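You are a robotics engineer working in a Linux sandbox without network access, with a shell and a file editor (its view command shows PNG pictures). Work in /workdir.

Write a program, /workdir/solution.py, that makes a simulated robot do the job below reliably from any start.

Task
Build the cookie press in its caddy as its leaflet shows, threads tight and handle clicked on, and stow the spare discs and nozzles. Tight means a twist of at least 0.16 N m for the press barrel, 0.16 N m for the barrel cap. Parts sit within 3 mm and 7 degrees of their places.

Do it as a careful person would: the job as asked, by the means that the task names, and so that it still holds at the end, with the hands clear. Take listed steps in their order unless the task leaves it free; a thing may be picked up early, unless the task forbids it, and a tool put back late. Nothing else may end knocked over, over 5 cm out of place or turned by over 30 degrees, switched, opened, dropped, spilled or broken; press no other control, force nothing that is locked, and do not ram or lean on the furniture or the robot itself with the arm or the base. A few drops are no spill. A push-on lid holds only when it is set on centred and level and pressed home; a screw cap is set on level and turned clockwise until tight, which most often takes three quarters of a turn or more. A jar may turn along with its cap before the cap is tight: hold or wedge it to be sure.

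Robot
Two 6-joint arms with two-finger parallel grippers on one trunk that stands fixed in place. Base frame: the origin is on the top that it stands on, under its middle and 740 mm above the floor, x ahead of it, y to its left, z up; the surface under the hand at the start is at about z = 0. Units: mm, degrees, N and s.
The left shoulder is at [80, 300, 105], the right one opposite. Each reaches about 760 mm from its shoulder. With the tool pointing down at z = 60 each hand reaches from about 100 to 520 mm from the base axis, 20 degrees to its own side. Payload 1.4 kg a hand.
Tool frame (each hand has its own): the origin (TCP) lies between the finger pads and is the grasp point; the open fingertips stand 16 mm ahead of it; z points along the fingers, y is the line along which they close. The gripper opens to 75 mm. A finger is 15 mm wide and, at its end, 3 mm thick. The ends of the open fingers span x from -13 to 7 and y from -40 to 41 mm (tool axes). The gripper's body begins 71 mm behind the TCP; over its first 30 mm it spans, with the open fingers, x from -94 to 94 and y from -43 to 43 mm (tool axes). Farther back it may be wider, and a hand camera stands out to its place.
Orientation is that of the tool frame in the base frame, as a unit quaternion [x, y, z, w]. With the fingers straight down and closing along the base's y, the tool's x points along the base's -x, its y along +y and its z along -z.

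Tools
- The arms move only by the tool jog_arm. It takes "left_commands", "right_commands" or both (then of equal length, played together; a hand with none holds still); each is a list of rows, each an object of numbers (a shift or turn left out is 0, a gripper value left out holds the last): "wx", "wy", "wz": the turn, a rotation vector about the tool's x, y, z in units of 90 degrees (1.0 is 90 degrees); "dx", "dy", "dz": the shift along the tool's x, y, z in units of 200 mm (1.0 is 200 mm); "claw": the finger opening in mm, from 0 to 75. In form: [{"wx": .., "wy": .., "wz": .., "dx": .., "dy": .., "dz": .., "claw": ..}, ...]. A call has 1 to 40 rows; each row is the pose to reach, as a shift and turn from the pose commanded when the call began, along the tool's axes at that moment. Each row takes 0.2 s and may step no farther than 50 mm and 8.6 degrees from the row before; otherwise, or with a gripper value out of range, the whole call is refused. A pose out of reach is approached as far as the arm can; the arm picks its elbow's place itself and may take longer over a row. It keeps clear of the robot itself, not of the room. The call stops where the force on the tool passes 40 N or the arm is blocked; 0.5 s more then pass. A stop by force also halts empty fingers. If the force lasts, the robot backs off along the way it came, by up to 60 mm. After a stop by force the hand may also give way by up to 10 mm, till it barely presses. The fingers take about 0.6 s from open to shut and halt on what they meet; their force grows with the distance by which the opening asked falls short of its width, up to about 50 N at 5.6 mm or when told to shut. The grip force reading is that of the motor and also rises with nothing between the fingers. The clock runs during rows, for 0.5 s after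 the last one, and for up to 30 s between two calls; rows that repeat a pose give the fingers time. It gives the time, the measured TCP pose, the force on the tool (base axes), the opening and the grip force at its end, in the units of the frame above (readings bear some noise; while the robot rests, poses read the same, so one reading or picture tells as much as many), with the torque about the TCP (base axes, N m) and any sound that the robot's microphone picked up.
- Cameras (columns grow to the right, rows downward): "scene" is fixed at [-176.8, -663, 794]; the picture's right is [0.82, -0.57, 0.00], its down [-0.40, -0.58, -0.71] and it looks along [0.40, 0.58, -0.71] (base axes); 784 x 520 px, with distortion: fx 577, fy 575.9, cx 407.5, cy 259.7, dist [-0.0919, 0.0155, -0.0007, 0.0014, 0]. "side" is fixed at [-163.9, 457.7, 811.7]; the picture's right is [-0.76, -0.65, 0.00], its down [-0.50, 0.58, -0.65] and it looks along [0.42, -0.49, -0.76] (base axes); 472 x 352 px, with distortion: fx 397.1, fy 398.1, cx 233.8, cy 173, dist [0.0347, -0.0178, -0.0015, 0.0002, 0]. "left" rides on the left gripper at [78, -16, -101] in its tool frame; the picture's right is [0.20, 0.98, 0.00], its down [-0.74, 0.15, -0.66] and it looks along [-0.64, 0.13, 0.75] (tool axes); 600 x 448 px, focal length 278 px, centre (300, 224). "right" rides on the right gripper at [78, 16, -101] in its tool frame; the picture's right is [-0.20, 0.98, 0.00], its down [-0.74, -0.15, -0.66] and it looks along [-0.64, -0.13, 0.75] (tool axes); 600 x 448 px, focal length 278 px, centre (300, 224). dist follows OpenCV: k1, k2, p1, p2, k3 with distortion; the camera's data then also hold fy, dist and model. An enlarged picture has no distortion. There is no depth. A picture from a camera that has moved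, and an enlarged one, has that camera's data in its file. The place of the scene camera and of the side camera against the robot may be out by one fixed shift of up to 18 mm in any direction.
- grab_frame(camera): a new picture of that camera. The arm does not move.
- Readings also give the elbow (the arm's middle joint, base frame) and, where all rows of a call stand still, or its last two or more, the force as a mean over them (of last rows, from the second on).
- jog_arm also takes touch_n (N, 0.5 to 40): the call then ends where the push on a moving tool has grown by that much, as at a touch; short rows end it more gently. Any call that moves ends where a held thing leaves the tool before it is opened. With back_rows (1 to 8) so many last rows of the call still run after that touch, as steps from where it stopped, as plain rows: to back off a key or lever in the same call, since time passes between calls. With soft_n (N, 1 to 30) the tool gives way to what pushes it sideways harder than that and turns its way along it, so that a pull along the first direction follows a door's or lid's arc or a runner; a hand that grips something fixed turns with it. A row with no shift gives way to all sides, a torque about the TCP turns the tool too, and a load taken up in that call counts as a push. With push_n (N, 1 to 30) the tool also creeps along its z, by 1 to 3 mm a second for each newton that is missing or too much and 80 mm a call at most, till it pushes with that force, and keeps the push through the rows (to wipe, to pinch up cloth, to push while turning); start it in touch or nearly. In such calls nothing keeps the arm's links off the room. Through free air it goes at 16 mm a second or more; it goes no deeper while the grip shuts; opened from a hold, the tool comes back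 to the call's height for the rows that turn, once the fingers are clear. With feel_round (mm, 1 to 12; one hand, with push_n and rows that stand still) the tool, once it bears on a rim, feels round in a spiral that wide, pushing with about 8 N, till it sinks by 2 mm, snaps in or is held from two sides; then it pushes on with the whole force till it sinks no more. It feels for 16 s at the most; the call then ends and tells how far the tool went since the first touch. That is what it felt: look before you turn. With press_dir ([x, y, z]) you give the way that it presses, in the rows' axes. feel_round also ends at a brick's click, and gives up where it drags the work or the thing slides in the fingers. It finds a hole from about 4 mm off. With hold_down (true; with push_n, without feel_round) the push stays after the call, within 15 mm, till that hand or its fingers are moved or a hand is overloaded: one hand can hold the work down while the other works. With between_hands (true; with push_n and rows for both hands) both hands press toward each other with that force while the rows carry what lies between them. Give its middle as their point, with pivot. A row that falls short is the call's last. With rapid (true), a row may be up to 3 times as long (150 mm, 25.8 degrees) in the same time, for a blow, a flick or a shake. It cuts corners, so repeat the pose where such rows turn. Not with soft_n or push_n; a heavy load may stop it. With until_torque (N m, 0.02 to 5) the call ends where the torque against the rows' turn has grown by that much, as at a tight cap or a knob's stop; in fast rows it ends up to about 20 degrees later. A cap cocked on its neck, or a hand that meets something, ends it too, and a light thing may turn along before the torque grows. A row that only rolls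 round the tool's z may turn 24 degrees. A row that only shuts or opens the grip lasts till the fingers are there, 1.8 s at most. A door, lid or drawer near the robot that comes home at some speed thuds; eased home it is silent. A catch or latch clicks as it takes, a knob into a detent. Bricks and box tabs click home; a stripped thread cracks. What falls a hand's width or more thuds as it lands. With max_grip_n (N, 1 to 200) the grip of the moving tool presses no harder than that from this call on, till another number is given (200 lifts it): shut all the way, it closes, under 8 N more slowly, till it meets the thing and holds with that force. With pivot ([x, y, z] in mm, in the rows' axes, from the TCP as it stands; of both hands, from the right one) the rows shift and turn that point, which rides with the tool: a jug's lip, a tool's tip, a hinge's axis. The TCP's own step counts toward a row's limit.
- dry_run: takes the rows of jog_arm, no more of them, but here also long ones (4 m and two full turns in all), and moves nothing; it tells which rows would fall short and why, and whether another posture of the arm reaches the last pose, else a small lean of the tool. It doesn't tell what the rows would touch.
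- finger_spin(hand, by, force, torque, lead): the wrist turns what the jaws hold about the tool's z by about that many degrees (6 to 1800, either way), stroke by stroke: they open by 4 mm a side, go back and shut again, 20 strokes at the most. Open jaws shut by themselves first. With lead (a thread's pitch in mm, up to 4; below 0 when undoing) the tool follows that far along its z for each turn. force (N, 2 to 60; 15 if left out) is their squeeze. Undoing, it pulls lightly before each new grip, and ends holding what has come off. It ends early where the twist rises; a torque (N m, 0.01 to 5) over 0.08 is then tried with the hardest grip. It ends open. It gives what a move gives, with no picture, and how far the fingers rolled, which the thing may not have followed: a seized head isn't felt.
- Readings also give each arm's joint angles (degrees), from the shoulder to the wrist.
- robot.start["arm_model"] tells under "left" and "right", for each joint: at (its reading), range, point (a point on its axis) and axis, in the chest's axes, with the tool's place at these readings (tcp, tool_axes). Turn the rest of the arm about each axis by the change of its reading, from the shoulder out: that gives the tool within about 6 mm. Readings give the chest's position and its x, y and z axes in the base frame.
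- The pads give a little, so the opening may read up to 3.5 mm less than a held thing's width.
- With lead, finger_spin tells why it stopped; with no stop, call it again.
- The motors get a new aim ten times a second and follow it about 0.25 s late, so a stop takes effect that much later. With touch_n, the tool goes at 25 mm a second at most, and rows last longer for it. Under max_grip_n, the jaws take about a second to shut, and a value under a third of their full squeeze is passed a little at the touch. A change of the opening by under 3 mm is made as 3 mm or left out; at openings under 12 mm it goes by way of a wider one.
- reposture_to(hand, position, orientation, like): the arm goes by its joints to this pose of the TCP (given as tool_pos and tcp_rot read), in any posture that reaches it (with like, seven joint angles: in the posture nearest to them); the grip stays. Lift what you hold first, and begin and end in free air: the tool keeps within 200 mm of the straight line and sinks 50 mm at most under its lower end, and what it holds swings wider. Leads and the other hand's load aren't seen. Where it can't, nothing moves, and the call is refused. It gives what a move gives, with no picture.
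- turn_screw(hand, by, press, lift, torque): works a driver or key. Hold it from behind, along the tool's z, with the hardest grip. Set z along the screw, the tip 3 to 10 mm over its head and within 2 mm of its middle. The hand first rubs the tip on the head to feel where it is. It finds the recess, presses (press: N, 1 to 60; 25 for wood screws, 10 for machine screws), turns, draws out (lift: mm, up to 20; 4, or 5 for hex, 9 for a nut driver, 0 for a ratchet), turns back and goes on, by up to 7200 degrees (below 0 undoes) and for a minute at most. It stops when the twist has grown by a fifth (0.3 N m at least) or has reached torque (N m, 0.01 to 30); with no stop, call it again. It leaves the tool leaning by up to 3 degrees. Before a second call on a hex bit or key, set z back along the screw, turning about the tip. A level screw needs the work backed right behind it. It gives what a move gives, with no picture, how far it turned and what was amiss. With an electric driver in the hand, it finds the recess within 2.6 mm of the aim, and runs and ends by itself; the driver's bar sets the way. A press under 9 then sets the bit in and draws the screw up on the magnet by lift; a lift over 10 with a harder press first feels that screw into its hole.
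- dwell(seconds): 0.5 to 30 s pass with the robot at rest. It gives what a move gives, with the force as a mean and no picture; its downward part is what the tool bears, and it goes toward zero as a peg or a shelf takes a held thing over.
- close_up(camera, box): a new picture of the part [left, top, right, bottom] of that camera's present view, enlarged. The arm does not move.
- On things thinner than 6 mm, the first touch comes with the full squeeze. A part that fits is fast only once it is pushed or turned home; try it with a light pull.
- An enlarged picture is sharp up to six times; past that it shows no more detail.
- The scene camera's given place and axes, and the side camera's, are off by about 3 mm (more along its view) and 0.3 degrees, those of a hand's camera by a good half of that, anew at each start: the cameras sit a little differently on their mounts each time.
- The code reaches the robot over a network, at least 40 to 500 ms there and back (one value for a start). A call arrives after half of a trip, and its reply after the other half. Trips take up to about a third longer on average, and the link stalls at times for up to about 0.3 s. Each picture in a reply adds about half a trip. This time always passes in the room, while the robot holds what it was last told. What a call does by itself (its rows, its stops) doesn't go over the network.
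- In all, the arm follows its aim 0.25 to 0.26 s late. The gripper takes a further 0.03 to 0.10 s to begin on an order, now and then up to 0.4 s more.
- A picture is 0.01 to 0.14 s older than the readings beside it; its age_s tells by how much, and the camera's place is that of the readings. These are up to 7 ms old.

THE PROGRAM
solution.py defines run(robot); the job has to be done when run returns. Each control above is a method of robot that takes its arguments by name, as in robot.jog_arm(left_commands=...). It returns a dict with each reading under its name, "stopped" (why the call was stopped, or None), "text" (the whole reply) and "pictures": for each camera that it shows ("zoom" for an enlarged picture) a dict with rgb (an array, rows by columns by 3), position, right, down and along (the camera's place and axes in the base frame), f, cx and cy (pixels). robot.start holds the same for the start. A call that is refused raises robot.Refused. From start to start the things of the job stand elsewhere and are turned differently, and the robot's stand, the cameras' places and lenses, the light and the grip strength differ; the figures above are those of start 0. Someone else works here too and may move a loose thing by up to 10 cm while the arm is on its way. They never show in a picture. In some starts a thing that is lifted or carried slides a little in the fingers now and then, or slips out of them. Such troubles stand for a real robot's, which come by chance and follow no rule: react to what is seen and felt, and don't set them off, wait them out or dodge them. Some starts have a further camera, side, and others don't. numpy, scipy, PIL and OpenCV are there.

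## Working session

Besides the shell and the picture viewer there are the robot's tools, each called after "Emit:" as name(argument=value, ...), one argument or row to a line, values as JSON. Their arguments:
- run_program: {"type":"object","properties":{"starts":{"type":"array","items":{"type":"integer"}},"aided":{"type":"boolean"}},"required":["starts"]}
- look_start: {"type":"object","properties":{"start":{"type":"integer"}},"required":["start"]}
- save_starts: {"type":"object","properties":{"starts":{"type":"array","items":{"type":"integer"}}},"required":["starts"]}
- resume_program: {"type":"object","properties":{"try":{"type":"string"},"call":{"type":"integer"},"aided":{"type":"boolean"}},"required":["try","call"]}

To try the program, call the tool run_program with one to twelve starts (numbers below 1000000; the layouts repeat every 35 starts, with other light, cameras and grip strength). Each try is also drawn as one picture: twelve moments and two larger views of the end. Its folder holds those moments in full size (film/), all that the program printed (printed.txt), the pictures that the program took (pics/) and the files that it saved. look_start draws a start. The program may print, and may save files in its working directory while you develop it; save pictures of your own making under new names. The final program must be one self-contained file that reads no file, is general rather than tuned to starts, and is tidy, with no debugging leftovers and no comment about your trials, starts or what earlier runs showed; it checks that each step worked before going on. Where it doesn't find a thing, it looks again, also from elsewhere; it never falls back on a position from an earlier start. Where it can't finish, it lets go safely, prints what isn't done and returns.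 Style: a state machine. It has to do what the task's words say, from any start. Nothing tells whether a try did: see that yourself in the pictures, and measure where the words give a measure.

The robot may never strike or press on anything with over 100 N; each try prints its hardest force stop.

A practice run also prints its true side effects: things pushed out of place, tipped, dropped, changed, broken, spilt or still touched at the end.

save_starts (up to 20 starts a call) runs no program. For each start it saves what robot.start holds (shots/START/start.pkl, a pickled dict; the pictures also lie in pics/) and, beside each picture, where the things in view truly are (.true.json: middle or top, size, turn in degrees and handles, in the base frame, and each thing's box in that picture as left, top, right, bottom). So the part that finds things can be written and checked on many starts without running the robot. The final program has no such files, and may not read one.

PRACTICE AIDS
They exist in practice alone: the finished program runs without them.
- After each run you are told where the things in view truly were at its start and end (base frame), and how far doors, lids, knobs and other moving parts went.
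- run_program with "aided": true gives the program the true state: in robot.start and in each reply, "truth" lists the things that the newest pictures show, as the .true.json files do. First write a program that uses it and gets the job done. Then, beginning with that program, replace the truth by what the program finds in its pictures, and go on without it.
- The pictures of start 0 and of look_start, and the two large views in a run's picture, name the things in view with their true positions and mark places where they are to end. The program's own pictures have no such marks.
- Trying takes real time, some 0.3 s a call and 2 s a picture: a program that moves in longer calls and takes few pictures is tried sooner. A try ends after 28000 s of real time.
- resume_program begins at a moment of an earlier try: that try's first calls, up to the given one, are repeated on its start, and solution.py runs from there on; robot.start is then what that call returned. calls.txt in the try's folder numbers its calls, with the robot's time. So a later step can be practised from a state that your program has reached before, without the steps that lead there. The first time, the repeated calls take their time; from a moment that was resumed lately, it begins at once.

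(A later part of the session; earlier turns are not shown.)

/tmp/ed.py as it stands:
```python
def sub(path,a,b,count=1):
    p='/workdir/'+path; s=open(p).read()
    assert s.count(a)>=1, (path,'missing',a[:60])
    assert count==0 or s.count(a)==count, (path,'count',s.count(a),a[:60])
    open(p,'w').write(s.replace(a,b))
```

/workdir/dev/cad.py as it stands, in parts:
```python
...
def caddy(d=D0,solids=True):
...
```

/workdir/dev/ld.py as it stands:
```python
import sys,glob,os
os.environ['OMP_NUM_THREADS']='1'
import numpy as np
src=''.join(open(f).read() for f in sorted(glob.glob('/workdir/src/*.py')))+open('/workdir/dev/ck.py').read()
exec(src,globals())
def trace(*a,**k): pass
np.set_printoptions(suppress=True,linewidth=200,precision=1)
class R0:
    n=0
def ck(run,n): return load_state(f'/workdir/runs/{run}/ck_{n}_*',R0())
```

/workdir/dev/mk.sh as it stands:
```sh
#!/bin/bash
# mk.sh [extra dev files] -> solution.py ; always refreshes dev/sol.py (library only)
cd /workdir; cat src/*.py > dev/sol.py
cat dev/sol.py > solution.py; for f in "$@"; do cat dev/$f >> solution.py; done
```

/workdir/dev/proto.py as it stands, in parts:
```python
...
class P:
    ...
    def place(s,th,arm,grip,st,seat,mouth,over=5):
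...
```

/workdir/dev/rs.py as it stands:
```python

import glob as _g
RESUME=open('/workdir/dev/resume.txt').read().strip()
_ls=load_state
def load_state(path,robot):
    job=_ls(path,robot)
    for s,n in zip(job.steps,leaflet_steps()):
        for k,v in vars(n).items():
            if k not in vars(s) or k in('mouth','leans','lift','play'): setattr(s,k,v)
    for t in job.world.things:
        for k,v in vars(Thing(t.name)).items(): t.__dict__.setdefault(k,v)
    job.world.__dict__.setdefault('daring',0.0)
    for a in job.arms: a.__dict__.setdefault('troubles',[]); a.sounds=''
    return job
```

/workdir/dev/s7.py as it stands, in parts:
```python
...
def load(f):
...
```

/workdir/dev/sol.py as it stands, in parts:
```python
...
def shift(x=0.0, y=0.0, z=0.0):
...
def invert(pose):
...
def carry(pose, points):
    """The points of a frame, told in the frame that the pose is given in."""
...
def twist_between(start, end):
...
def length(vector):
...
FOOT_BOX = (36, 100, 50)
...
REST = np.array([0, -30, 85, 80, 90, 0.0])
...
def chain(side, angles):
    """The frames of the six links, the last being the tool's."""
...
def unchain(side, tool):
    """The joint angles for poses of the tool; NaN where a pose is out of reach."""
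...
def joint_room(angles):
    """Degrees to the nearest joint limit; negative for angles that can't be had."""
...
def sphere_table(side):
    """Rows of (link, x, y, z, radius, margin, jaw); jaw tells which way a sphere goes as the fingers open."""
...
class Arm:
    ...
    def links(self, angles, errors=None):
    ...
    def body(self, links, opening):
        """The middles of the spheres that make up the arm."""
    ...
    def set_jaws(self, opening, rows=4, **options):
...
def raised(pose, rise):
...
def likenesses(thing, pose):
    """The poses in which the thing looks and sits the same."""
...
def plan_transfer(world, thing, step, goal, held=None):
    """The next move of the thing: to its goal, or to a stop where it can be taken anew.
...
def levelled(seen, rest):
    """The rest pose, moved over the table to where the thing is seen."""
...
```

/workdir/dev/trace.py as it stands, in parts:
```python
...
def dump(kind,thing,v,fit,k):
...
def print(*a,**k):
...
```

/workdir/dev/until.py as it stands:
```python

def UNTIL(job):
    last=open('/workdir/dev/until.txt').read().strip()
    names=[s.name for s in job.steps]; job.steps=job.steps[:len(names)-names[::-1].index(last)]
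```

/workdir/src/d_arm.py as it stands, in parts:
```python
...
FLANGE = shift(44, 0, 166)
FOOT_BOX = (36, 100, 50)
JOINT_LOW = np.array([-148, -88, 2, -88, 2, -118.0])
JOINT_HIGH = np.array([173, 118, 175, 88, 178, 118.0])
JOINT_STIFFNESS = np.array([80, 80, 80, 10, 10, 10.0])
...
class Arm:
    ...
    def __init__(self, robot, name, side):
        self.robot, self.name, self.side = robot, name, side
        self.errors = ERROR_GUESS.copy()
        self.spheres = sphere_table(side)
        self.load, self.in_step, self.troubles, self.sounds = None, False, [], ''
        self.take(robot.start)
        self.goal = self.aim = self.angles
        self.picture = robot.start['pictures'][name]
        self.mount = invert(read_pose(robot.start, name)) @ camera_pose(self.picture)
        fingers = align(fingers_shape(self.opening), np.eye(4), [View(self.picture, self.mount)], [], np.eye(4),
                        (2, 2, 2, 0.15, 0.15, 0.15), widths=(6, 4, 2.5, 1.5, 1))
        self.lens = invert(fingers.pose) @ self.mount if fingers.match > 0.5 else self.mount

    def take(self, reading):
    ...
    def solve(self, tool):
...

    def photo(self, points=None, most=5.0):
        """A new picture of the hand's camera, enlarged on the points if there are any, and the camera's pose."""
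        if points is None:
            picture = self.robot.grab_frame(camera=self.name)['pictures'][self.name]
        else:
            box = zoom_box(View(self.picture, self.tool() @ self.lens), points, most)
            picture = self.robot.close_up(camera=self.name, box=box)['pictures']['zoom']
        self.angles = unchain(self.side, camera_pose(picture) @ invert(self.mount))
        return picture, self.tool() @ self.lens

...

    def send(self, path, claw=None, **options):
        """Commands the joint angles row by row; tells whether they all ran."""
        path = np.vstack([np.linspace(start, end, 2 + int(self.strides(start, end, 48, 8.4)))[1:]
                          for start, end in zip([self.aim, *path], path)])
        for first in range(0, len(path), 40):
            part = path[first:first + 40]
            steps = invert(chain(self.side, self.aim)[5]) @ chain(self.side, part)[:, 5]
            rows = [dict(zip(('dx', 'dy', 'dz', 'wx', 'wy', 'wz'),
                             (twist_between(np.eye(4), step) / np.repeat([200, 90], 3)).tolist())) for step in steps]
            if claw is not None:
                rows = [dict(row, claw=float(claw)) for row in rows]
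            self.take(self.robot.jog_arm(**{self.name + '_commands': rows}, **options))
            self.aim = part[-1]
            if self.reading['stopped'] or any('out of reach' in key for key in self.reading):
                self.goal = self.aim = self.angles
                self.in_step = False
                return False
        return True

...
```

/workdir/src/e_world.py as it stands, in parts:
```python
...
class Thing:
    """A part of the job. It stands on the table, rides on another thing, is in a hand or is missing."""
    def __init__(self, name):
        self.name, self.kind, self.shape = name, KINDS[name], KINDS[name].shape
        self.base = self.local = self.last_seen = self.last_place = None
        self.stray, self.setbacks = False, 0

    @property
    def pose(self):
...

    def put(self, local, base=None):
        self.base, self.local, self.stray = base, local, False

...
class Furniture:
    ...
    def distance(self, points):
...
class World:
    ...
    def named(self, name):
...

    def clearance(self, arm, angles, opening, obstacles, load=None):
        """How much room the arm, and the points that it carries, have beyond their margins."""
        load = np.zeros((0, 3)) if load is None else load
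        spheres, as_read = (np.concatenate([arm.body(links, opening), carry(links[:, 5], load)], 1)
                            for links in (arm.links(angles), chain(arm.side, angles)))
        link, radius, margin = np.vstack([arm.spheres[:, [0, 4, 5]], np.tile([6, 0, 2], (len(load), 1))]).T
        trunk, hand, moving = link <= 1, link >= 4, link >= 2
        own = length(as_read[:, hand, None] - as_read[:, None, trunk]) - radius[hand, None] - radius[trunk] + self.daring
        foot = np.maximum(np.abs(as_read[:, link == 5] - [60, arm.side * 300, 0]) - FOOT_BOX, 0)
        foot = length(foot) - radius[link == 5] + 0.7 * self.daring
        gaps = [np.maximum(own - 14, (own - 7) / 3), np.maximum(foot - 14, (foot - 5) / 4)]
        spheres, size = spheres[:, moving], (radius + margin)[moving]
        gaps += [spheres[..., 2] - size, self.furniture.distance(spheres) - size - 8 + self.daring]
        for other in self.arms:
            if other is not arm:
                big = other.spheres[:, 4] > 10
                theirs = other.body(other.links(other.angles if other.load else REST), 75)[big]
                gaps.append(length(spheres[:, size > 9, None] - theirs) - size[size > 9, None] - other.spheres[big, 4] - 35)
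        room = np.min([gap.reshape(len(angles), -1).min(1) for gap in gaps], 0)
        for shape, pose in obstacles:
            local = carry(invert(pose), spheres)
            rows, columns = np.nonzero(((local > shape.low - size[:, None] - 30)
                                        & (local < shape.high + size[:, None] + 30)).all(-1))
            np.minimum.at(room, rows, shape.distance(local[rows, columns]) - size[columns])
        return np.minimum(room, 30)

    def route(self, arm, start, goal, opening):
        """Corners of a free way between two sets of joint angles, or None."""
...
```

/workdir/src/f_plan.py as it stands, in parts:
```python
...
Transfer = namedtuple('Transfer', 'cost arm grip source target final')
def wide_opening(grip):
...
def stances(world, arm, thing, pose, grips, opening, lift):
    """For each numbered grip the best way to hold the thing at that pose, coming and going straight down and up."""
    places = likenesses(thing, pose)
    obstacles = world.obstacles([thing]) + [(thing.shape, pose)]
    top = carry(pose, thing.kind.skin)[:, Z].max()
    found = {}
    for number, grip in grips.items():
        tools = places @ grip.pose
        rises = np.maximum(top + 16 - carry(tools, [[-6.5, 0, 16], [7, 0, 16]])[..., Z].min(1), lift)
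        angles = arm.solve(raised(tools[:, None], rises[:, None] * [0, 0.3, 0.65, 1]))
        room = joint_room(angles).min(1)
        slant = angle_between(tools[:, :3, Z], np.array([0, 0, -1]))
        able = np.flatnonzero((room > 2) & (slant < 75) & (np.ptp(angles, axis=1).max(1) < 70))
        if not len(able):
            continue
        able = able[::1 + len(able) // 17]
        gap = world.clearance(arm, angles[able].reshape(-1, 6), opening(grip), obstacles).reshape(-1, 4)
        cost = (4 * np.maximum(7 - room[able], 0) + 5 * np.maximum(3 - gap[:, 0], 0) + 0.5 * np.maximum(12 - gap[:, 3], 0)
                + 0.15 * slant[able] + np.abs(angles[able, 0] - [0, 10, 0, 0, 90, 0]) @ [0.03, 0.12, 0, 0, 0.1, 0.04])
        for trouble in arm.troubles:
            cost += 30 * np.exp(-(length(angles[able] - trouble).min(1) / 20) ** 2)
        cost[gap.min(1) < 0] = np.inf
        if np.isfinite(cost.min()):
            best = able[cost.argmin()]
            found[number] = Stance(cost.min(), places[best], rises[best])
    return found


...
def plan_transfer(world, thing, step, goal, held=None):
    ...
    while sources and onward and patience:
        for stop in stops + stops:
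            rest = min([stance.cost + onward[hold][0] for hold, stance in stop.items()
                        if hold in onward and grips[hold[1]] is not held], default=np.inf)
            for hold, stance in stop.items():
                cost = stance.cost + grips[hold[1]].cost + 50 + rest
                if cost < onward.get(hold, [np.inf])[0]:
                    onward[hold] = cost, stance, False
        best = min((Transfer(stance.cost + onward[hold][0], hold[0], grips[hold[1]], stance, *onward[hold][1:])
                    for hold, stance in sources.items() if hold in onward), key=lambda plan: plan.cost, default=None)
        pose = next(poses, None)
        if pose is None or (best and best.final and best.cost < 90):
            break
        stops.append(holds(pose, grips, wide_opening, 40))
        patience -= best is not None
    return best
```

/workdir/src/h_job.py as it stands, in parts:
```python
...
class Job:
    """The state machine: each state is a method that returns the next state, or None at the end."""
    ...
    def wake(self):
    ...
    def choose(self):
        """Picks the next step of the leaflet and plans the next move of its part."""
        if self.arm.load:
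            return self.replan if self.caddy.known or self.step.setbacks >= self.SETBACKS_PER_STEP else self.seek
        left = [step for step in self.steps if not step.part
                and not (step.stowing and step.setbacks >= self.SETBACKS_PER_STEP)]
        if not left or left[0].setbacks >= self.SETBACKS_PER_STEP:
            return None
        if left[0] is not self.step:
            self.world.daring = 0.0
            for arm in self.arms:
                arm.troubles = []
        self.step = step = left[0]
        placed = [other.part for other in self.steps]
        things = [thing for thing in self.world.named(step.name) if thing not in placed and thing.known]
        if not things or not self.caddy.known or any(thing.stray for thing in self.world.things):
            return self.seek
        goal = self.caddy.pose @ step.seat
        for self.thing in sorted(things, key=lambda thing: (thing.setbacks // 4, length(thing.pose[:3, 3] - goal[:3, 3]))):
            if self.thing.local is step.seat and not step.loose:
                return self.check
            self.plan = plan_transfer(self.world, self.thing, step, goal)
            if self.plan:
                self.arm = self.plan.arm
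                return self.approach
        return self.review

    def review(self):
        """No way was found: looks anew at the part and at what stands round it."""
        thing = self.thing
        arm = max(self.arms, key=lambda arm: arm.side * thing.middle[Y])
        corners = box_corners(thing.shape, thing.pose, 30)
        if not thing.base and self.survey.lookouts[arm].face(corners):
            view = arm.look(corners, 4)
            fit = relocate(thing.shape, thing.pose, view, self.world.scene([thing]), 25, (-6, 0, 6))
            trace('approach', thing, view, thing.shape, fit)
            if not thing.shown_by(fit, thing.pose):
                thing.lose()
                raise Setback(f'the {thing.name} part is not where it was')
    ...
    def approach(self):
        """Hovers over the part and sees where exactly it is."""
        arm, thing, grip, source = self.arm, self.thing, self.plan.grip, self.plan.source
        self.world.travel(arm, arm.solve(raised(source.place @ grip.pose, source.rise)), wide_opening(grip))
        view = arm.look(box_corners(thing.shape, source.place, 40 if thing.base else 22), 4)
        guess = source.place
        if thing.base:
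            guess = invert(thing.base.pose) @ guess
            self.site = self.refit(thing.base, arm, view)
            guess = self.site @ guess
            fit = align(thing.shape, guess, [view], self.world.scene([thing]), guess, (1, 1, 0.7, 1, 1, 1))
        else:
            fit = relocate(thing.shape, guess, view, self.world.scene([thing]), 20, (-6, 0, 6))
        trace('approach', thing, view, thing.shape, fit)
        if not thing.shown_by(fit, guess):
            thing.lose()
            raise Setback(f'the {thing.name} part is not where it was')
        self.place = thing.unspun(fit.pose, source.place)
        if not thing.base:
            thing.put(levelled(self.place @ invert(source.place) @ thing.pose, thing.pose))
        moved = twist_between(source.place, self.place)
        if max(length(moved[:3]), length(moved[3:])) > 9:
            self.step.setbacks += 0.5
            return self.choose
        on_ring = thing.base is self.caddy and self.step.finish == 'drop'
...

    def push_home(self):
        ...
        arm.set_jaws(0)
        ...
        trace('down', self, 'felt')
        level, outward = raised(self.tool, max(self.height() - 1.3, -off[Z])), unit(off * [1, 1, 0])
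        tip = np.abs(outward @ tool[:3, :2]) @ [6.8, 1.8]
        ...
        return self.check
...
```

```bash
cd /workdir; ls runs/*/self.pkl; python - <<'E'
import pickle,glob,re,collections
o=pickle.load(open(glob.glob('runs/*/self.pkl')[-1],'rb'))
C=collections.Counter(); ex={}
for s,op,full,t in o:
    k=re.sub(r'-?\d+\.?\d*','N',t); k=re.sub(r'(row N[^;]*; short by N mm and N degrees[;,.)]* *)+','ROWS ',k); k=re.sub(r'(N, )+','N, ',k); C[k]+=1; ex[k]=t
for k,n in C.most_common(8): print(n,ex[k][:900],'\n')
E
ls dev/*self* dev/sc* 2>/dev/null
```

```text
runs/027_start1/self.pkl
runs/030_start7/self.pkl
351 every row is in reach 

277 left hand would fall short: row 35, 36, 37, 38 (row 35: the arm would meet the robot's body; short by 4.0 mm and 0.0 degrees; no clear posture reaches the last pose from here; it does with the tool turned by [-7.0, -13.0, 4.0] degrees about the base axes) 

92 left hand would fall short: row 11, 24, 25, 26, 27, 28, 29, 30, 31, 32, 33, 34, 35, 36, 37, 38 (row 11: joint 4 at its end (1 is at the shoulder); short by 18.0 mm and 248.0 degrees; no clear posture reaches the last pose from here) 

56 left hand would fall short: row 11 (row 11: joint 4 at its end (1 is at the shoulder); short by 19.0 mm and 275.0 degrees; another posture of the arm reaches the last pose) 

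56 right hand would fall short: row 34, 35, 36, 37, 38 (row 34: the arm would meet the robot's body; short by 7.0 mm and 0.0 degrees; no clear posture reaches the last pose from here; it does with the tool turned by [10.0, 11.0, 0.0] degrees about the base axes) 

22 right hand would fall short: row 23, 24, 25, 26, 27, 28, 29, 30, 31, 32, 33, 34, 35, 36, 37, 38 (row 23: the arm would meet the robot's body; short by 5.0 mm and 0.0 degrees; no clear posture reaches the last pose from here) 

16 right hand would fall short: row 11 (row 11: joint 4 at its end (1 is at the shoulder); short by 15.0 mm and 224.0 degrees; another posture of the arm reaches the last pose) 

dev/self2.pkl
dev/self3.npz
dev/selfc.py
```

```bash
cd /workdir; echo /workdir/runs/036_start30/ck_338_choose_red.pkl > dev/resume.txt; echo red > dev/until.txt; dev/mk.sh ck.py trace.py rs.py until.py; python -c "import ast;ast.parse(open('solution.py').read())"; sed -n 336,340p runs/036_start30/calls.txt | cut -c1-150
```

```text
336 724.0 s jog_arm
337 724.5 s close_up
338 727.0 s jog_arm
339 733.3 s jog_arm
340 738.3 s jog_arm
```

Emit:
resume_program(
  try="036_start30",
  call=338,
  aided=true,
)

```text
start 30: the program ran to its end; ended at 771 s after 19 calls; force stops 0; side effects: none; picture: runs/037_start30/film.png
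truly, at the start (base frame, mm): cookie press caddy middle [295.0, -60.0, 14.0], turned -91.0 degrees; six-sided foot ring middle [187.0, -242.0, 14.0], turned -101.0 degrees; red pattern disc middle [324.0, 228.0, 18.0], turned -93.0 degrees; green pattern disc middle [417.0, 191.0, 26.0], turned -93.0 degrees; blue pattern disc middle [375.0, 254.0, 26.0], turned -93.0 degrees; yellow pattern disc middle [372.0, 194.0, 26.0], turned -93.0 degrees; purple pattern disc middle [420.0, 251.0, 26.0], turned -93.0 degrees; plunger middle [116.0, -124.0, 80.0], turned 64.0 degrees; icing nozzle middle [310.0, 362.0, 20.0], turned 34.0 degrees; icing nozzle middle [142.0, 180.0, 20.0], turned -24.0 degrees; icing nozzle middle [184.0, -86.0, 20.0], turned -171.0 degrees; icing nozzle middle [256.0, 291.0, 20.0], turned 128.0 degrees; press barrel middle [366.0, -269.0, 25.0], turned 176.0 degrees; barrel cap middle [413.0, 30.0, 9.0], turned 49.0 degrees; plunger handle middle [404.0, -383.0, 14.0], turned 119.0 degrees; disc drainer middle [369.0, 226.0, 10.0], turned -93.0 degrees
truly, at the end (base frame, mm): cookie press caddy middle [295.0, -60.0, 14.0], turned -91.0 degrees; six-sided foot ring middle [295.0, -61.0, 28.0], turned -31.0 degrees; red pattern disc middle [296.0, -61.0, 41.0], turned -136.0 degrees; green pattern disc middle [323.0, 58.0, 34.0], turned 89.0 degrees; blue pattern disc middle [321.0, 1.0, 34.0], turned 90.0 degrees; yellow pattern disc middle [278.0, 57.0, 34.0], turned -91.0 degrees; purple pattern disc middle [277.0, 6.0, 34.0], turned 89.0 degrees; plunger middle [116.0, -124.0, 80.0], turned 64.0 degrees; icing nozzle middle [270.0, -174.0, 34.0], turned -64.0 degrees; icing nozzle middle [271.0, -125.0, 34.0], turned -26.0 degrees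; icing nozzle middle [318.0, -126.0, 34.0], turned 43.0 degrees; icing nozzle middle [316.0, -175.0, 34.0], turned 43.0 degrees; press barrel middle [366.0, -269.0, 25.0], turned 176.0 degrees; barrel cap middle [413.0, 30.0, 9.0], turned 49.0 degrees; plunger handle middle [404.0, -383.0, 14.0], turned 119.0 degrees; disc drainer middle [367.0, 226.0, 10.0], turned -93.0 degrees
The press is built and the spare parts are stowed.
```

```bash
cd /workdir; cat runs/037_start30/log.txt | sed 's/  */ /g' | cut -c1-150
```

```text
0 clock 06:35:31
338 == choose red t=727.0 real=897
338 == approach red t=727.0 real=898
338 plan red right lean 0 final 47 from [293.9 -61.5 42. ]
341 [0] refit caddy m=0.51 moved [ 1.3 2. -1.1 -0.2 -0.1 0.1] 
341 [1] approach red m=0.73 moved [-0.6 0.7 -0.4] err [-0.1 0.5 -1.4] tilt 7 incaddy [-3. -2.1 43. ]
341 == push_home red t=None real=913
344 down felt [ 0.2 -0.4 1.5 0.2 -0.1 0. ] [0.7 0.1 5.9] 
350 down start [-15.6 26.7 -0.5 -0.1 0. 0.1] [-0.1 -0.3 1.4] 
351 down end [-10.9 19.7 -2.1 -0.3 0.3 -0.1] [0.7 1.7 0.7] 
354 == check red t=763.8 real=944
355 [2] refit caddy m=0.58 moved [ 0.9 -1.1 -1.4 -0.2 -0.1 -0.2] 
355 [3] check red m=0.74 off [-0.2 -2.3 2.4 0.6 -0.3 -0. ] err [-1.2 -1.3 2.4] tilt 0 incaddy [ 1. 1. 41.]
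355 == choose red t=None real=945
355 !! CHECKPOINT choose_red call 355
357 !! The press is built and the spare parts are stowed.
357 clock 06:36:26 rss 262
```

```bash
cd /workdir; sed -i 's/max(self.height() - 1.3, -off\[Z\])/max(self.height() - 1, -off[Z])/' src/h_job.py; cat > dev/x9.py <<'E'

import pickle,time
def trace(*a,**k): pass
def run(robot):
    job=Job(robot); out=[]; rng=np.random.default_rng(1)
    job.wake(); t0=time.time()
    for arm in job.arms: arm.errors[:]=0; arm.set_jaws(46)
    th=Thing('nozzle')
    for pos in [(10,189),(-3,253),(54,153),(137,154),(92,-167),(115,-215),(60,-175),(60,90),(-10,-130)]:
        th.put(shift(*pos))
        for arm in job.arms:
            for g in th.kind.grips:
                tools=likenesses(th,th.pose)@g.pose
                ang=unchain(arm.side,raised(tools[:,None],np.array([0,12,26,40.])[None]))
                ok=np.flatnonzero((joint_room(ang).min(1)>1)&(np.ptp(ang,axis=1).max(1)<70))
                if not len(ok): continue
                ok=ok[::1+len(ok)//9]
                for i in ok:
                    s=arm.body(chain(arm.side,ang[i,0]),46); T_=arm.spheres; hand=T_[:,0]>=4; trunk=T_[:,0]<=1
                    if (length(s[hand,None]-s[None,trunk])-T_[hand,4,None]-T_[trunk,4]).min()<-8: continue
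                    st=invert(chain(arm.side,arm.aim)[5])@tools[i]
                    rows=[dict(zip(('dx','dy','dz','wx','wy','wz'),(twist_between(np.eye(4),st)/np.repeat([200,90],3)).tolist()))]
                    t=time.time()
                    try: r=robot.dry_run(**{arm.name+'_commands':rows})
                    except robot.Refused as e: print(e); continue
                    out.append((pos,arm.side,g.lean,ang[i,0],r['text'],time.time()-t,{k:v for k,v in r.items() if k not in('text','pictures')}))
                    if time.time()-t0>900: break
        pickle.dump(out,open('self.pkl','wb'))
        if time.time()-t0>900: break
    print(len(out),out[0][-1],out[-1][-1])
E
dev/mk.sh x9.py
```

```text
(no output)
```

Emit:
run_program(
  starts=[31],
  aided=true,
)

```text
start 31: the program ran to its end; ended at 443 s after 1326 calls; force stops 0; side effects: none; picture: runs/038_start31/film.png
truly, at the start (base frame, mm): cookie press caddy middle [243.0, -19.0, 14.0], turned -98.0 degrees; six-sided foot ring middle [386.0, -128.0, 14.0], turned -127.0 degrees; red pattern disc middle [258.0, 296.0, 18.0], turned -109.0 degrees; green pattern disc middle [337.0, 234.0, 26.0], turned -109.0 degrees; blue pattern disc middle [314.0, 306.0, 26.0], turned -109.0 degrees; yellow pattern disc middle [294.0, 249.0, 26.0], turned -109.0 degrees; purple pattern disc middle [357.0, 291.0, 26.0], turned -109.0 degrees; plunger middle [323.0, -439.0, 80.0], turned 121.0 degrees; icing nozzle middle [348.0, 399.0, 20.0], turned -36.0 degrees; icing nozzle middle [53.0, 151.0, 20.0], turned 162.0 degrees; icing nozzle middle [245.0, 412.0, 20.0], turned -81.0 degrees; icing nozzle middle [128.0, -98.0, 20.0], turned 134.0 degrees; press barrel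 middle [375.0, -293.0, 25.0], turned -15.0 degrees; barrel cap middle [387.0, 103.0, 9.0], turned -166.0 degrees; plunger handle middle [242.0, -266.0, 14.0], turned -57.0 degrees; disc drainer middle [300.0, 281.0, 10.0], turned -109.0 degrees
truly, at the end (base frame, mm): cookie press caddy middle [243.0, -19.0, 14.0], turned -98.0 degrees; six-sided foot ring middle [386.0, -128.0, 14.0], turned -127.0 degrees; red pattern disc middle [258.0, 296.0, 18.0], turned -109.0 degrees; green pattern disc middle [337.0, 234.0, 26.0], turned -109.0 degrees; blue pattern disc middle [314.0, 306.0, 26.0], turned -109.0 degrees; yellow pattern disc middle [294.0, 249.0, 26.0], turned -109.0 degrees; purple pattern disc middle [357.0, 291.0, 26.0], turned -109.0 degrees; plunger middle [323.0, -439.0, 80.0], turned 121.0 degrees; icing nozzle middle [348.0, 399.0, 20.0], turned -36.0 degrees; icing nozzle middle [53.0, 151.0, 20.0], turned 162.0 degrees; icing nozzle middle [245.0, 412.0, 20.0], turned -81.0 degrees; icing nozzle middle [128.0, -98.0, 20.0], turned 134.0 degrees; press barrel middle [375.0, -293.0, 25.0], turned -15.0 degrees; barrel cap middle [387.0, 103.0, 9.0], turned -166.0 degrees; plunger handle middle [242.0, -266.0, 14.0], turned -57.0 degrees; disc drainer middle [300.0, 281.0, 10.0], turned -109.0 degrees
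'row 1 (row 1: joint 4 at its end (1 is at the shoulder); short by 381.0 mm and 93.0 degrees; no clear posture reaches the last pose from here; it does with the tool turned by [-7.0, 2.0, 13.0] degrees about the base axes)', 'truth': [{'name': 'cookie press caddy', 'centre': [243.0, -19.0, 14.0], 'size': [300.0, 100.0, 28.0], 'yaw': -98.0, 'tilt': 0, 'foot_top_z': [0.0, 28.0]}, {'name': 'six-sided foot ring', 'centre': [386.0, -128.0, 14.0], 'size': [52.0, 60.0, 28.0], 'yaw': -127.0, 'tilt': 0, 'foot_top_z': [0.0, 28.0]}, {'name': 'red pattern disc', 'centre': [258.0, 296.0, 18.0], 'size': [40.0, 40.0, 4.0], 'yaw': -109.0, 'tilt': 0, 'foot_top_z': [16.0, 20.0]}, {'name': 'green pattern disc', 'centre': [337.0, 234.0, 26.0], 'size': [40.0, 40.0, 4.0], 'yaw': -109.0, 'tilt': 90, 'foot_top_z': [4.0, 48.0]}, {'name': 'blue pattern disc', 'centre': [314.0, 306.0, 26.0], 'size': [40.0, 40.0, 4.0], 'yaw': -109.0, 'tilt': 90, 'foot_top_z': [4.0, 48.0]}, {'name': 'yellow pattern disc', 'centre': [294.0, 249.0, 26.0], 'size': [40.0, 40.0, 4.0], 'yaw': -109.0, 'tilt': 90, 'foot_top_z': [4.0, 48.0]}, {'name': 'purple pattern disc', 'centre': [357.0, 291.0, 26.0], 'size': [40.0, 40.0, 4.0], 'yaw': -109.0, 'tilt': 90, 'foot_top_z': [4.0, 48.0]}, {'name': 'plunger', 'centre': [323.0, -439.0, 80.0], 'size': [34.0, 34.0, 160.0], 'yaw': 121.0, 'tilt': 0, 'foot_top_z': [0.0, 160.0]}, {'name': 'icing nozzle', 'centre': [348.0, 399.0, 20.0], 'size': [22.0, 22.0, 40.0], 'yaw': -36.0, 'tilt': 0, 'foot_top_z': [0.0, 40.0]}, {'name': 'icing nozzle', 'centre': [53.0, 151.0, 20.0], 'size': [22.0, 22.0, 40.0], 'yaw': 162.0, 'tilt': 0, 'foot_top_z': [0.0, 40.0]}, {'name': 'icing nozzle', 'centre': [245.0, 412.0, 20.0], 'size': [22.0, 22.0, 40.0], 'yaw': -81.0, 'tilt': 0, 'foot_top_z': [0.0, 40.0]},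 {'name': 'icing nozzle', 'centre': [128.0, -98.0, 20.0], 'size': [22.0, 22.0, 40.0], 'yaw': 134.0, 'tilt': 0, 'foot_top_z': [0.0, 40.0]}, {'name': 'press barrel', 'centre': [375.0, -293.0, 25.0], 'size': [55.0, 55.0, 125.0], 'yaw': -15.0, 'tilt': 93, 'foot_top_z': [-6.0, 56.0]}, {'name': 'barrel cap', 'centre': [387.0, 103.0, 9.0], 'size': [53.0, 53.0, 18.0], 'yaw': -166.0, 'tilt': 0, 'foot_top_z': [0.0, 18.0]}, {'name': 'plunger handle', 'centre': [242.0, -266.0, 14.0], 'size': [36.0, 36.0, 27.0], 'yaw': -57.0, 'tilt': 0, 'foot_top_z': [0.0, 27.0]}, {'name': 'disc drainer', 'centre': [300.0, 281.0, 10.0], 'size': [124.0, 150.0, 20.0], 'yaw': -109.0, 'tilt': 0, 'foot_top_z': [0.0, 20.0]}]}
```

```bash
cd /workdir/dev; cat > o1.py <<'E'
from ld import *
import pickle,collections
o=pickle.load(open('/workdir/runs/038_start31/self.pkl','rb'))
print('mean time',np.mean([x[5] for x in o]))
def gaps(side,q,opening=46):
    T_=sphere_table(side); links=chain(side,q); local=T_[:,1:4]+T_[:,6:]*[0,opening/2,0]
    s=np.concatenate([carry(links[i],local[T_[:,0]==i]) for i in range(6)]); link,r=T_[:,0],T_[:,4]
    hand,trunk=link>=4,link<=1
    own=(length(s[hand,None]-s[None,trunk])-r[hand,None]-r[trunk]).min()
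    f=[(length(np.maximum(np.abs(s[link==5]-[60,k*side*300,0])-FOOT_BOX,0))-r[link==5]).min() for k in(1,-1)]
    m=link>=2; mast=(np.hypot(s[m,0]+0.31*np.maximum(s[m,2]-60,0),s[m,1])-np.where(s[m,2]-r[m]<90,50,32)-r[m]).min()
    To=sphere_table(-side); lo=chain(-side,REST); so=np.concatenate([carry(lo[i],To[To[:,0]==i,1:4]) for i in range(6)])
    oth=(length(s[m,None]-so[None])-r[m,None]-To[:,4]).min()
    return np.array([own,*f,mast,oth])
D=[(p,s,l,q,'no clear posture' not in t,gaps(s,q),t) for p,s,l,q,t,_,_ in o]
if __name__=='__main__':
    C=collections.defaultdict(list)
    for p,s,l,q,ok,g,t in D: C[p,s,l].append((ok,g))
    last=None
    for (p,s,l),v in C.items():
        if (p,s)!=last: print('\n',p,'LR'[s<0],end=' ')
        last=(p,s); print(f"{l}:{sum(a for a,_ in v)}/{len(v)}",end=' ')
    print()
    G=np.array([d[5] for d in D]); ok=np.array([d[4] for d in D])
    for j,n in enumerate(['own','foot','otherfoot','mast','other']):
        rest=np.delete(G,j,1).min(1)>22
        print(n,' '.join(f"{a}:{ok[m].sum()}/{m.sum()}" for a in range(-12,45,3) for m in [rest&(G[:,j]>=a)&(G[:,j]<a+3)] if m.any()))
E
python o1.py
```

```text
mean time 0.5215905641064499

 (10, 189) L 0:1/5 10:0/6 20:0/6 30:0/5 40:0/2 -15:0/7 -30:2/7 -45:2/7 -60:2/5 
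 (10, 189) R 0:2/5 10:0/9 20:0/9 30:2/9 40:1/9 50:0/9 60:0/8 70:0/8 -15:0/6 -30:0/7 -45:0/6 -60:0/5 
 (-3, 253) L -15:0/1 -30:0/3 -45:2/4 -60:2/4 
 (-3, 253) R 30:0/7 40:0/9 50:0/7 60:0/7 70:0/8 -30:0/5 -45:0/6 -60:0/6 
 (54, 153) L 0:2/7 10:1/6 20:0/6 30:0/6 40:0/5 50:0/6 60:0/1 -15:2/8 -30:2/8 -45:3/7 -60:4/8 
 (54, 153) R 0:0/8 10:1/8 20:1/9 30:3/8 40:4/8 50:4/9 60:4/9 70:4/8 -15:3/7 -30:2/8 -45:3/7 -60:3/6 
 (137, 154) L 0:9/9 10:6/6 20:6/6 30:6/7 40:5/6 50:1/4 60:2/4 -15:8/9 -30:5/8 -45:4/7 -60:3/8 
 (137, 154) R 0:8/9 10:8/8 20:8/8 30:8/8 40:8/9 50:7/9 60:8/9 70:5/8 -15:4/6 -30:5/8 -45:5/7 -60:3/6 
 (92, -167) L 0:1/8 10:1/8 20:1/8 30:2/8 40:4/9 50:5/9 60:5/9 70:5/8 -15:3/8 -30:4/8 -45:4/7 -60:3/6 
 (92, -167) R 0:1/5 10:0/6 20:1/7 30:0/6 40:0/5 50:0/4 -15:3/7 -30:3/8 -45:3/7 -60:1/7 
 (115, -215) L 20:0/8 30:0/8 40:0/8 50:2/8 60:2/8 70:2/8 -15:0/8 -30:3/5 -45:3/5 -60:4/8 
 (115, -215) R 0:0/1 -15:2/4 -30:3/6 -45:3/7 -60:3/6 
 (60, -175) L 0:0/6 10:0/9 20:0/8 30:0/9 40:0/9 50:1/9 60:2/9 70:2/8 -15:0/8 -30:0/7 -45:1/7 -60:2/6 
 (60, -175) R 0:0/6 10:0/7 20:0/6 30:0/5 40:0/3 -15:1/6 -30:1/7 -45:2/8 -60:1/6 
 (60, 90) L 0:4/9 10:5/8 20:8/8 30:5/9 40:4/8 50:6/8 60:6/6 70:5/5 -15:4/8 -30:6/9 -45:6/8 -60:7/8 
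 (60, 90) R 0:7/9 10:7/8 20:7/8 30:7/9 40:4/9 50:3/8 60:3/9 70:2/8 -15:6/8 -30:4/8 -45:4/7 -60:3/7 
 (-10, -130) L 0:7/9 10:7/8 20:7/8 30:3/8 40:3/8 50:3/9 60:2/9 70:2/8 -15:3/8 -30:2/6 -45:4/8 -60:3/7 
 (-10, -130) R 0:6/9 10:7/7 20:7/7 30:6/7 40:6/7 50:6/7 60:3/6 70:2/6 -15:6/8 -30:4/9 -45:6/8 -60:4/7 
own -6:1/1 6:1/1 12:2/2 24:3/3 27:2/2 33:2/2 36:3/3 39:2/2 42:2/2
foot -12:0/2 -9:0/7 -6:2/14 -3:2/12 0:2/9 3:8/12 6:7/17 9:11/16 12:9/10 15:5/5 18:18/18 21:15/15 24:9/9 27:10/10 30:6/6 33:6/6 36:9/9 39:10/10 42:4/4
otherfoot -12:0/4 -9:0/13 -6:0/27 -3:8/26 0:2/8 3:12/18 6:17/28 9:5/14 12:9/9 15:7/7 18:17/17 21:14/14 24:10/10 27:5/5 30:5/5 33:6/6 36:5/5 39:2/2 42:8/8
mast -12:3/9 -9:4/7 -6:6/11 -3:1/3 0:7/10 3:11/12 6:17/17 9:10/10 12:21/21 15:9/9 18:17/17 21:13/13 24:13/13 27:7/7 30:31/31 33:6/6 36:10/10 39:5/5 42:7/7
other 9:1/1 15:1/1 18:1/1 24:2/2 30:1/1 39:5/5 42:4/4
```

```bash
cd /workdir; python - <<'E'
exec(open('/tmp/ed.py').read())
s=open('src/e_world.py').read()
a=s.index("    def clearance(self, arm"); b=s.index("        for other in self.arms:\n            if other is not arm:\n                big")
s=s[:a]+'''    def clearance(self, arm, angles, opening, obstacles, load=None):
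        """How much room the arm, and the points that it carries, have beyond their margins."""
        load = np.zeros((0, 3)) if load is None else load
        links, moving = arm.links(angles), arm.spheres[:, 0] >= 2
        spheres = np.concatenate([arm.body(links, opening)[:, moving], carry(links[:, 5], load)], 1)
        size = np.r_[arm.spheres[moving, 4:6].sum(1), np.full(len(load), 2)]
        own = arm.own_gap(angles, opening, load) + 0.5 * self.daring
        gaps = [np.maximum(own - SURELY_FREE, own / 5), spheres[..., 2] - size,
                self.furniture.distance(spheres) - size - 8 + self.daring]
'''+s[b:]
open('src/e_world.py','w').write(s)
sub('src/d_arm.py','FOOT_BOX = (36, 100, 50)\n','FOOT_BOX = (36, 100, 50)\nSURELY_FREE = 14.0  # closer to the robot itself than this, a hand may be held back\n')
sub('src/d_arm.py','''    def photo(self, points=None''','''    def own_gap(self, angles, opening, load=np.zeros((0, 3))):
        """How far the hand and its load keep from the arm's shoulder, and from the feet of both arms."""
        links = chain(self.side, angles)
        spheres = np.concatenate([self.body(links, opening), carry(links[:, 5], load)], 1)
        link, radius = np.vstack([self.spheres[:, [0, 4]], np.tile([6, 0], (len(load), 1))]).T
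        trunk, hand = link <= 1, link >= 4
        shoulder = (length(spheres[:, hand, None] - spheres[:, None, trunk]) - radius[trunk]).min(2) - radius[hand]
        off_foot = np.abs(np.abs(spheres[:, link == 5] - [60, 0, 0]) - [0, 300, 0])
        foot = length(np.maximum(off_foot - FOOT_BOX, 0)) - radius[link == 5]
        return np.minimum(shoulder.min(1), foot.min(1))

    def may_reach(self, angles, opening):
        """Whether the robot lets the hand go there."""
        if self.own_gap(angles[None], opening)[0] > SURELY_FREE:
            return True
        return 'no clear posture' not in self.robot.dry_run(**self.commands([angles], opening))['text']

    def photo(self, points=None''')
sub('src/d_arm.py','''    def send(self, path, claw=None, **options):''','''    def commands(self, path, claw):
        """The rows that take the tool through these joint angles."""
        steps = invert(chain(self.side, self.aim)[5]) @ chain(self.side, path)[:, 5]
        rows = [dict(zip(('dx', 'dy', 'dz', 'wx', 'wy', 'wz'),
                         (twist_between(np.eye(4), step) / np.repeat([200, 90], 3)).tolist())) for step in steps]
        return {self.name + '_commands': rows if claw is None else [dict(row, claw=float(claw)) for row in rows]}

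    def send(self, path, claw=None, **options):''')
s=open('src/d_arm.py').read()
a=s.index("            steps = invert(chain(self.side, self.aim)[5]) @ chain(self.side, part)"); b=s.index("            self.aim = part[-1]")
s=s[:a]+"            self.take(self.robot.jog_arm(**self.commands(part, claw), **options))\n"+s[b:]
open('src/d_arm.py','w').write(s)
sub('src/d_arm.py',"        self.load, self.in_step, self.troubles, self.sounds = None, False, [], ''\n","        self.load, self.in_step, self.sounds = None, False, ''\n        self.troubles, self.barred = [], []\n")
sub('src/f_plan.py','''        able = np.flatnonzero((room > 2) & (slant < 75) & (np.ptp(angles, axis=1).max(1) < 70))
''','''        for barred in arm.barred:
            room[length(angles - barred).min(1) < 3] = 0
        able = np.flatnonzero((room > 2) & (slant < 75) & (np.ptp(angles, axis=1).max(1) < 70))
''')
sub('src/f_plan.py','''        best = min((Transfer(stance.cost + onward[hold][0], hold[0], grips[hold[1]], stance, *onward[hold][1:])
                    for hold, stance in sources.items() if hold in onward), key=lambda plan: plan.cost, default=None)''','''        best = min((Transfer(stance.cost + onward[hold][0] + 20 * (thing.seer not in (None, hold[0])), hold[0],
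                             grips[hold[1]], stance, *onward[hold][1:])
                    for hold, stance in sources.items() if hold in onward), key=lambda plan: plan.cost, default=None)''')
sub('src/e_world.py','''        self.base = self.local = self.last_seen = self.last_place = None
''','''        self.base = self.local = self.last_seen = self.last_place = None
        self.seer = None  # the arm whose own camera has just placed it
''')
sub('src/e_world.py','''    def put(self, local, base=None):
        self.base, self.local, self.stray = base, local, False''','''    def put(self, local, base=None, seer=None):
        self.base, self.local, self.stray, self.seer = base, local, False, seer''')
sub('src/h_job.py','thing.put(levelled(self.place @ invert(source.place) @ thing.pose, thing.pose))','thing.put(levelled(self.place @ invert(source.place) @ thing.pose, thing.pose), seer=arm)')
sub('src/h_job.py','                arm.troubles = []\n','                arm.troubles, arm.barred = [], []\n')
sub('src/h_job.py','''                self.arm = self.plan.arm
                return self.approach
        return self.review
''','''                self.arm = self.plan.arm
                return self.vet
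        return self.review

    def vet(self):
        """Close to its own body the robot holds a hand back, so it is asked before the hand sets out."""
        arm, plan = self.arm, self.plan
        for stance in (plan.source, plan.target):
            for angles in arm.solve(raised(stance.place @ plan.grip.pose, stance.rise * np.array([0, 0.65, 1]))):
                if not arm.may_reach(angles, wide_opening(plan.grip)):
                    arm.barred.append(angles)
                    self.step.setbacks += 0.1
                    return self.choose
        return self.approach
''')
sub('dev/rs.py',"a.__dict__.setdefault('troubles',[]);","a.__dict__.setdefault('troubles',[]); a.__dict__.setdefault('barred',[]);")
E
cat dev/n2.py | head -50; sed -n 215,240p src/e_world.py
```

```text
from ld import *
import pickle,json,time
exec(open('fake.py').read().split('\n',1)[1].replace('F.build()','F.build([])'))
def sim(n,verbose=True):
    w=fakeworld(n,True); caddy=w.named('caddy')[0]; placed=[]; out=[]
    for step in leaflet_steps():
        goal=caddy.pose@step.seat; things=sorted([t for t in w.named(step.name) if t not in placed],key=lambda t:length(t.middle-goal[:3,3]))
        if not things: out.append('?'); continue
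        th=things[0]; s=''; t0=time.time()
        for k in range(5):
            p=plan_transfer(w,th,step,goal)
            if p is None: s+='NONE'; break
            s+=f'{p.arm.name[0]}{p.grip.lean}' + ('' if p.final else '>')
            if p.final: break
            th.put(p.target.place)
        if 'NONE' in s or '>' in s or p.cost>90 or step.name in('plunger','cap','handle'): out.append(f'{step.name[:3]}:{s}'+(f'({p.cost:.0f})' if p and p.cost>60 else '')+(f' {time.time()-t0:.0f}s' if time.time()-t0>8 else ''))
        th.put(step.seat,caddy); placed.append(th)
    print(n,' '.join(out),flush=True)
if __name__=='__main__':
    for n in map(int,sys.argv[1:]): sim(n)
        """The height of what a loose thing would rest on at these spots."""
        heights = np.zeros(len(spots))
        for name, top in (('caddy', DECK), ('drainer', 6.0)):
            for tray in self.named(name):
                if tray.known:
                    heights[(np.abs(carry(invert(tray.pose), spots)) < tray.shape.high)[:, :2].all(1)] = top
        return heights

    def clearance(self, arm, angles, opening, obstacles, load=None):
        """How much room the arm, and the points that it carries, have beyond their margins."""
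        load = np.zeros((0, 3)) if load is None else load
        links, moving = arm.links(angles), arm.spheres[:, 0] >= 2
        spheres = np.concatenate([arm.body(links, opening)[:, moving], carry(links[:, 5], load)], 1)
        size = np.r_[arm.spheres[moving, 4:6].sum(1), np.full(len(load), 2)]
        own = arm.own_gap(angles, opening, load) + 0.5 * self.daring
        gaps = [np.maximum(own - SURELY_FREE, own / 5), spheres[..., 2] - size,
                self.furniture.distance(spheres) - size - 8 + self.daring]
        for other in self.arms:
            if other is not arm:
                big = other.spheres[:, 4] > 10
                theirs = other.body(other.links(other.angles if other.load else REST), 75)[big]
                gaps.append(length(spheres[:, size > 9, None] - theirs) - size[size > 9, None] - other.spheres[big, 4] - 35)
        room = np.min([gap.reshape(len(angles), -1).min(1) for gap in gaps], 0)
        for shape, pose in obstacles:
            local = carry(invert(pose), spheres)
            rows, columns = np.nonzero(((local > shape.low - size[:, None] - 30)
```

```bash
cd /workdir/dev; ls ../runs/036_start31/ck_3* | head; cat > o2.py <<'E'
from ld import *
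import time
job=ck('036_start31',int(sys.argv[1])); w=job.world
for a in job.arms: a.barred=[]; a.troubles=[]; a.angles=REST.astype(float)
for t in w.things: t.__dict__.setdefault('seer',None)
w.daring=0; step=[s for s in job.steps if not s.part][0]
th=[t for t in w.named('nozzle') if not t.base][0]; goal=job.caddy.pose@step.seat
for pos in [(10,189),(-3,253),(54,153),(60,-175),(115,-215),(5,-200)]:
    th.put(shift(*pos)); print(pos)
    for a in job.arms: a.barred=[]
    for d in (0,0,0,6,12):
        w.daring=d; t0=time.time(); p=plan_transfer(w,th,step,goal)
        if not p: print('  none',d,round(time.time()-t0,1)); continue
        q=p.arm.solve(raised(p.source.place@p.grip.pose,p.source.rise*np.array([0,.65,1])))
        r=w.route(p.arm,REST.astype(float),q[2],46); r2=w.route(p.arm,q[2],REST.astype(float),46)
        print('  ',d,p.arm.name,p.grip.lean,p.final,round(p.cost),q[0],p.arm.own_gap(q,46),r is not None,r2 is not None,round(time.time()-t0,1)); p.arm.barred.append(q[0])
E
python o2.py 318
```

```text
../runs/036_start31/ck_318_choose_nozzle.pkl
../runs/036_start31/ck_324_choose_nozzle.pkl
../runs/036_start31/ck_335_choose_nozzle.pkl
../runs/036_start31/ck_344_choose_nozzle.pkl
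../runs/036_start31/ck_349_choose_nozzle.pkl
../runs/036_start31/ck_355_choose_nozzle.pkl
../runs/036_start31/ck_361_choose_nozzle.pkl
../runs/036_start31/ck_364_choose_nozzle.pkl
../runs/036_start31/ck_368_choose_nozzle.pkl
../runs/036_start31/ck_373_choose_nozzle.pkl
(10, 189)
   0 left 10 True 48 [114.6 -33.  151.1  57.9  81.2 -47.7] [0.2 2.7 6.5] True True 0.9
   0 left -30 True 63 [129.4  10.6 131.   69.8  98.3 -16.4] [ 6.1  7.  12.2] True True 5.0
   0 left -30 True 62 [126.9  11.3 130.2  70.2  97.1 -14.3] [ 8.4  9.3 10.4] True True 4.2
   6 left 0 True 43 [124.5 -24.2 148.1  58.7  88.8 -43.4] [-0.1 -0.6  7.6] True True 0.7
   12 left 0 True 40 [123.4 -23.5 147.7  58.4  88.8 -39.5] [-0.5  1.7  8.2] True True 0.7
(-3, 253)
  none 0 0.5
  none 0 0.5
  none 0 0.5
  none 6 0.5
  none 12 0.5
(54, 153)
   0 right 0 True 20 [ 86.1  39.5  73.1  65.4  89.5 104.1] [ 9.6 15.6 24.6] True True 0.8
   0 right 0 True 21 [86.  40.5 71.4 66.1 89.5 99. ] [ 9.  15.5 24.5] True True 0.8
   0 right 0 True 21 [86.  41.5 69.7 66.8 89.5 93.9] [ 8.6 15.5 24.5] True True 0.9
   6 right 0 True 19 [86.  42.6 67.9 67.6 89.5 88.9] [ 8.4 15.6 24.7] True True 0.9
   12 left 0 True 23 [ 82.6 -13.2 141.5  55.2  88.5  19.8] [ 9.4 16.3 18.4] True True 0.7
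(60, -175)
   0 right -15 True 37 [ 86.8  -2.  135.4  60.1  88.4   4.3] [ 4.1 12.8 14.1] True True 0.7
   0 right -15 True 39 [ 88.9  -1.9 135.3  60.1  89.2   1.4] [ 1.5  9.8 11. ] True True 0.8
   0 right -30 True 42 [ 86.1  13.9 126.5  68.3  87.6   2.8] [16.3 15.7 19.8] True True 0.7
   6 right 0 True 27 [ 83.  -20.  145.3  53.3  89.8  20.9] [ 0.3 11.7 13.6] True True 1.6
   12 left 40 True 32 [ 85.5  23.7 106.5  13.1  80.6  -8.8] [19.3 21.9 24.6] True True 0.7
(115, -215)
   0 right -15 True 29 [ 32.3 -12.1 145.1  59.7  82.5  29.1] [12.4 12.7 14.2] True True 0.7
   0 right -15 True 28 [ 34.5 -11.1 144.3  59.7  83.1  26.4] [13.1 13.2 15.1] True True 0.7
   0 right -15 True 30 [ 36.8 -10.2 143.6  59.8  83.7  23.7] [11.3 11.2 13.5] True True 0.6
   6 right -15 True 28 [ 39.1  -9.4 142.9  59.9  84.4  21.1] [ 9.4  9.3 12. ] True True 0.6
   12 right 0 True 20 [ 41.8 -28.8 150.7  57.5  90.   39.7] [5.1 2.8 5.4] True True 0.6
(5, -200)
  none 0 0.6
  none 0 0.6
  none 0 0.5
  none 6 0.5
  none 12 0.5
```

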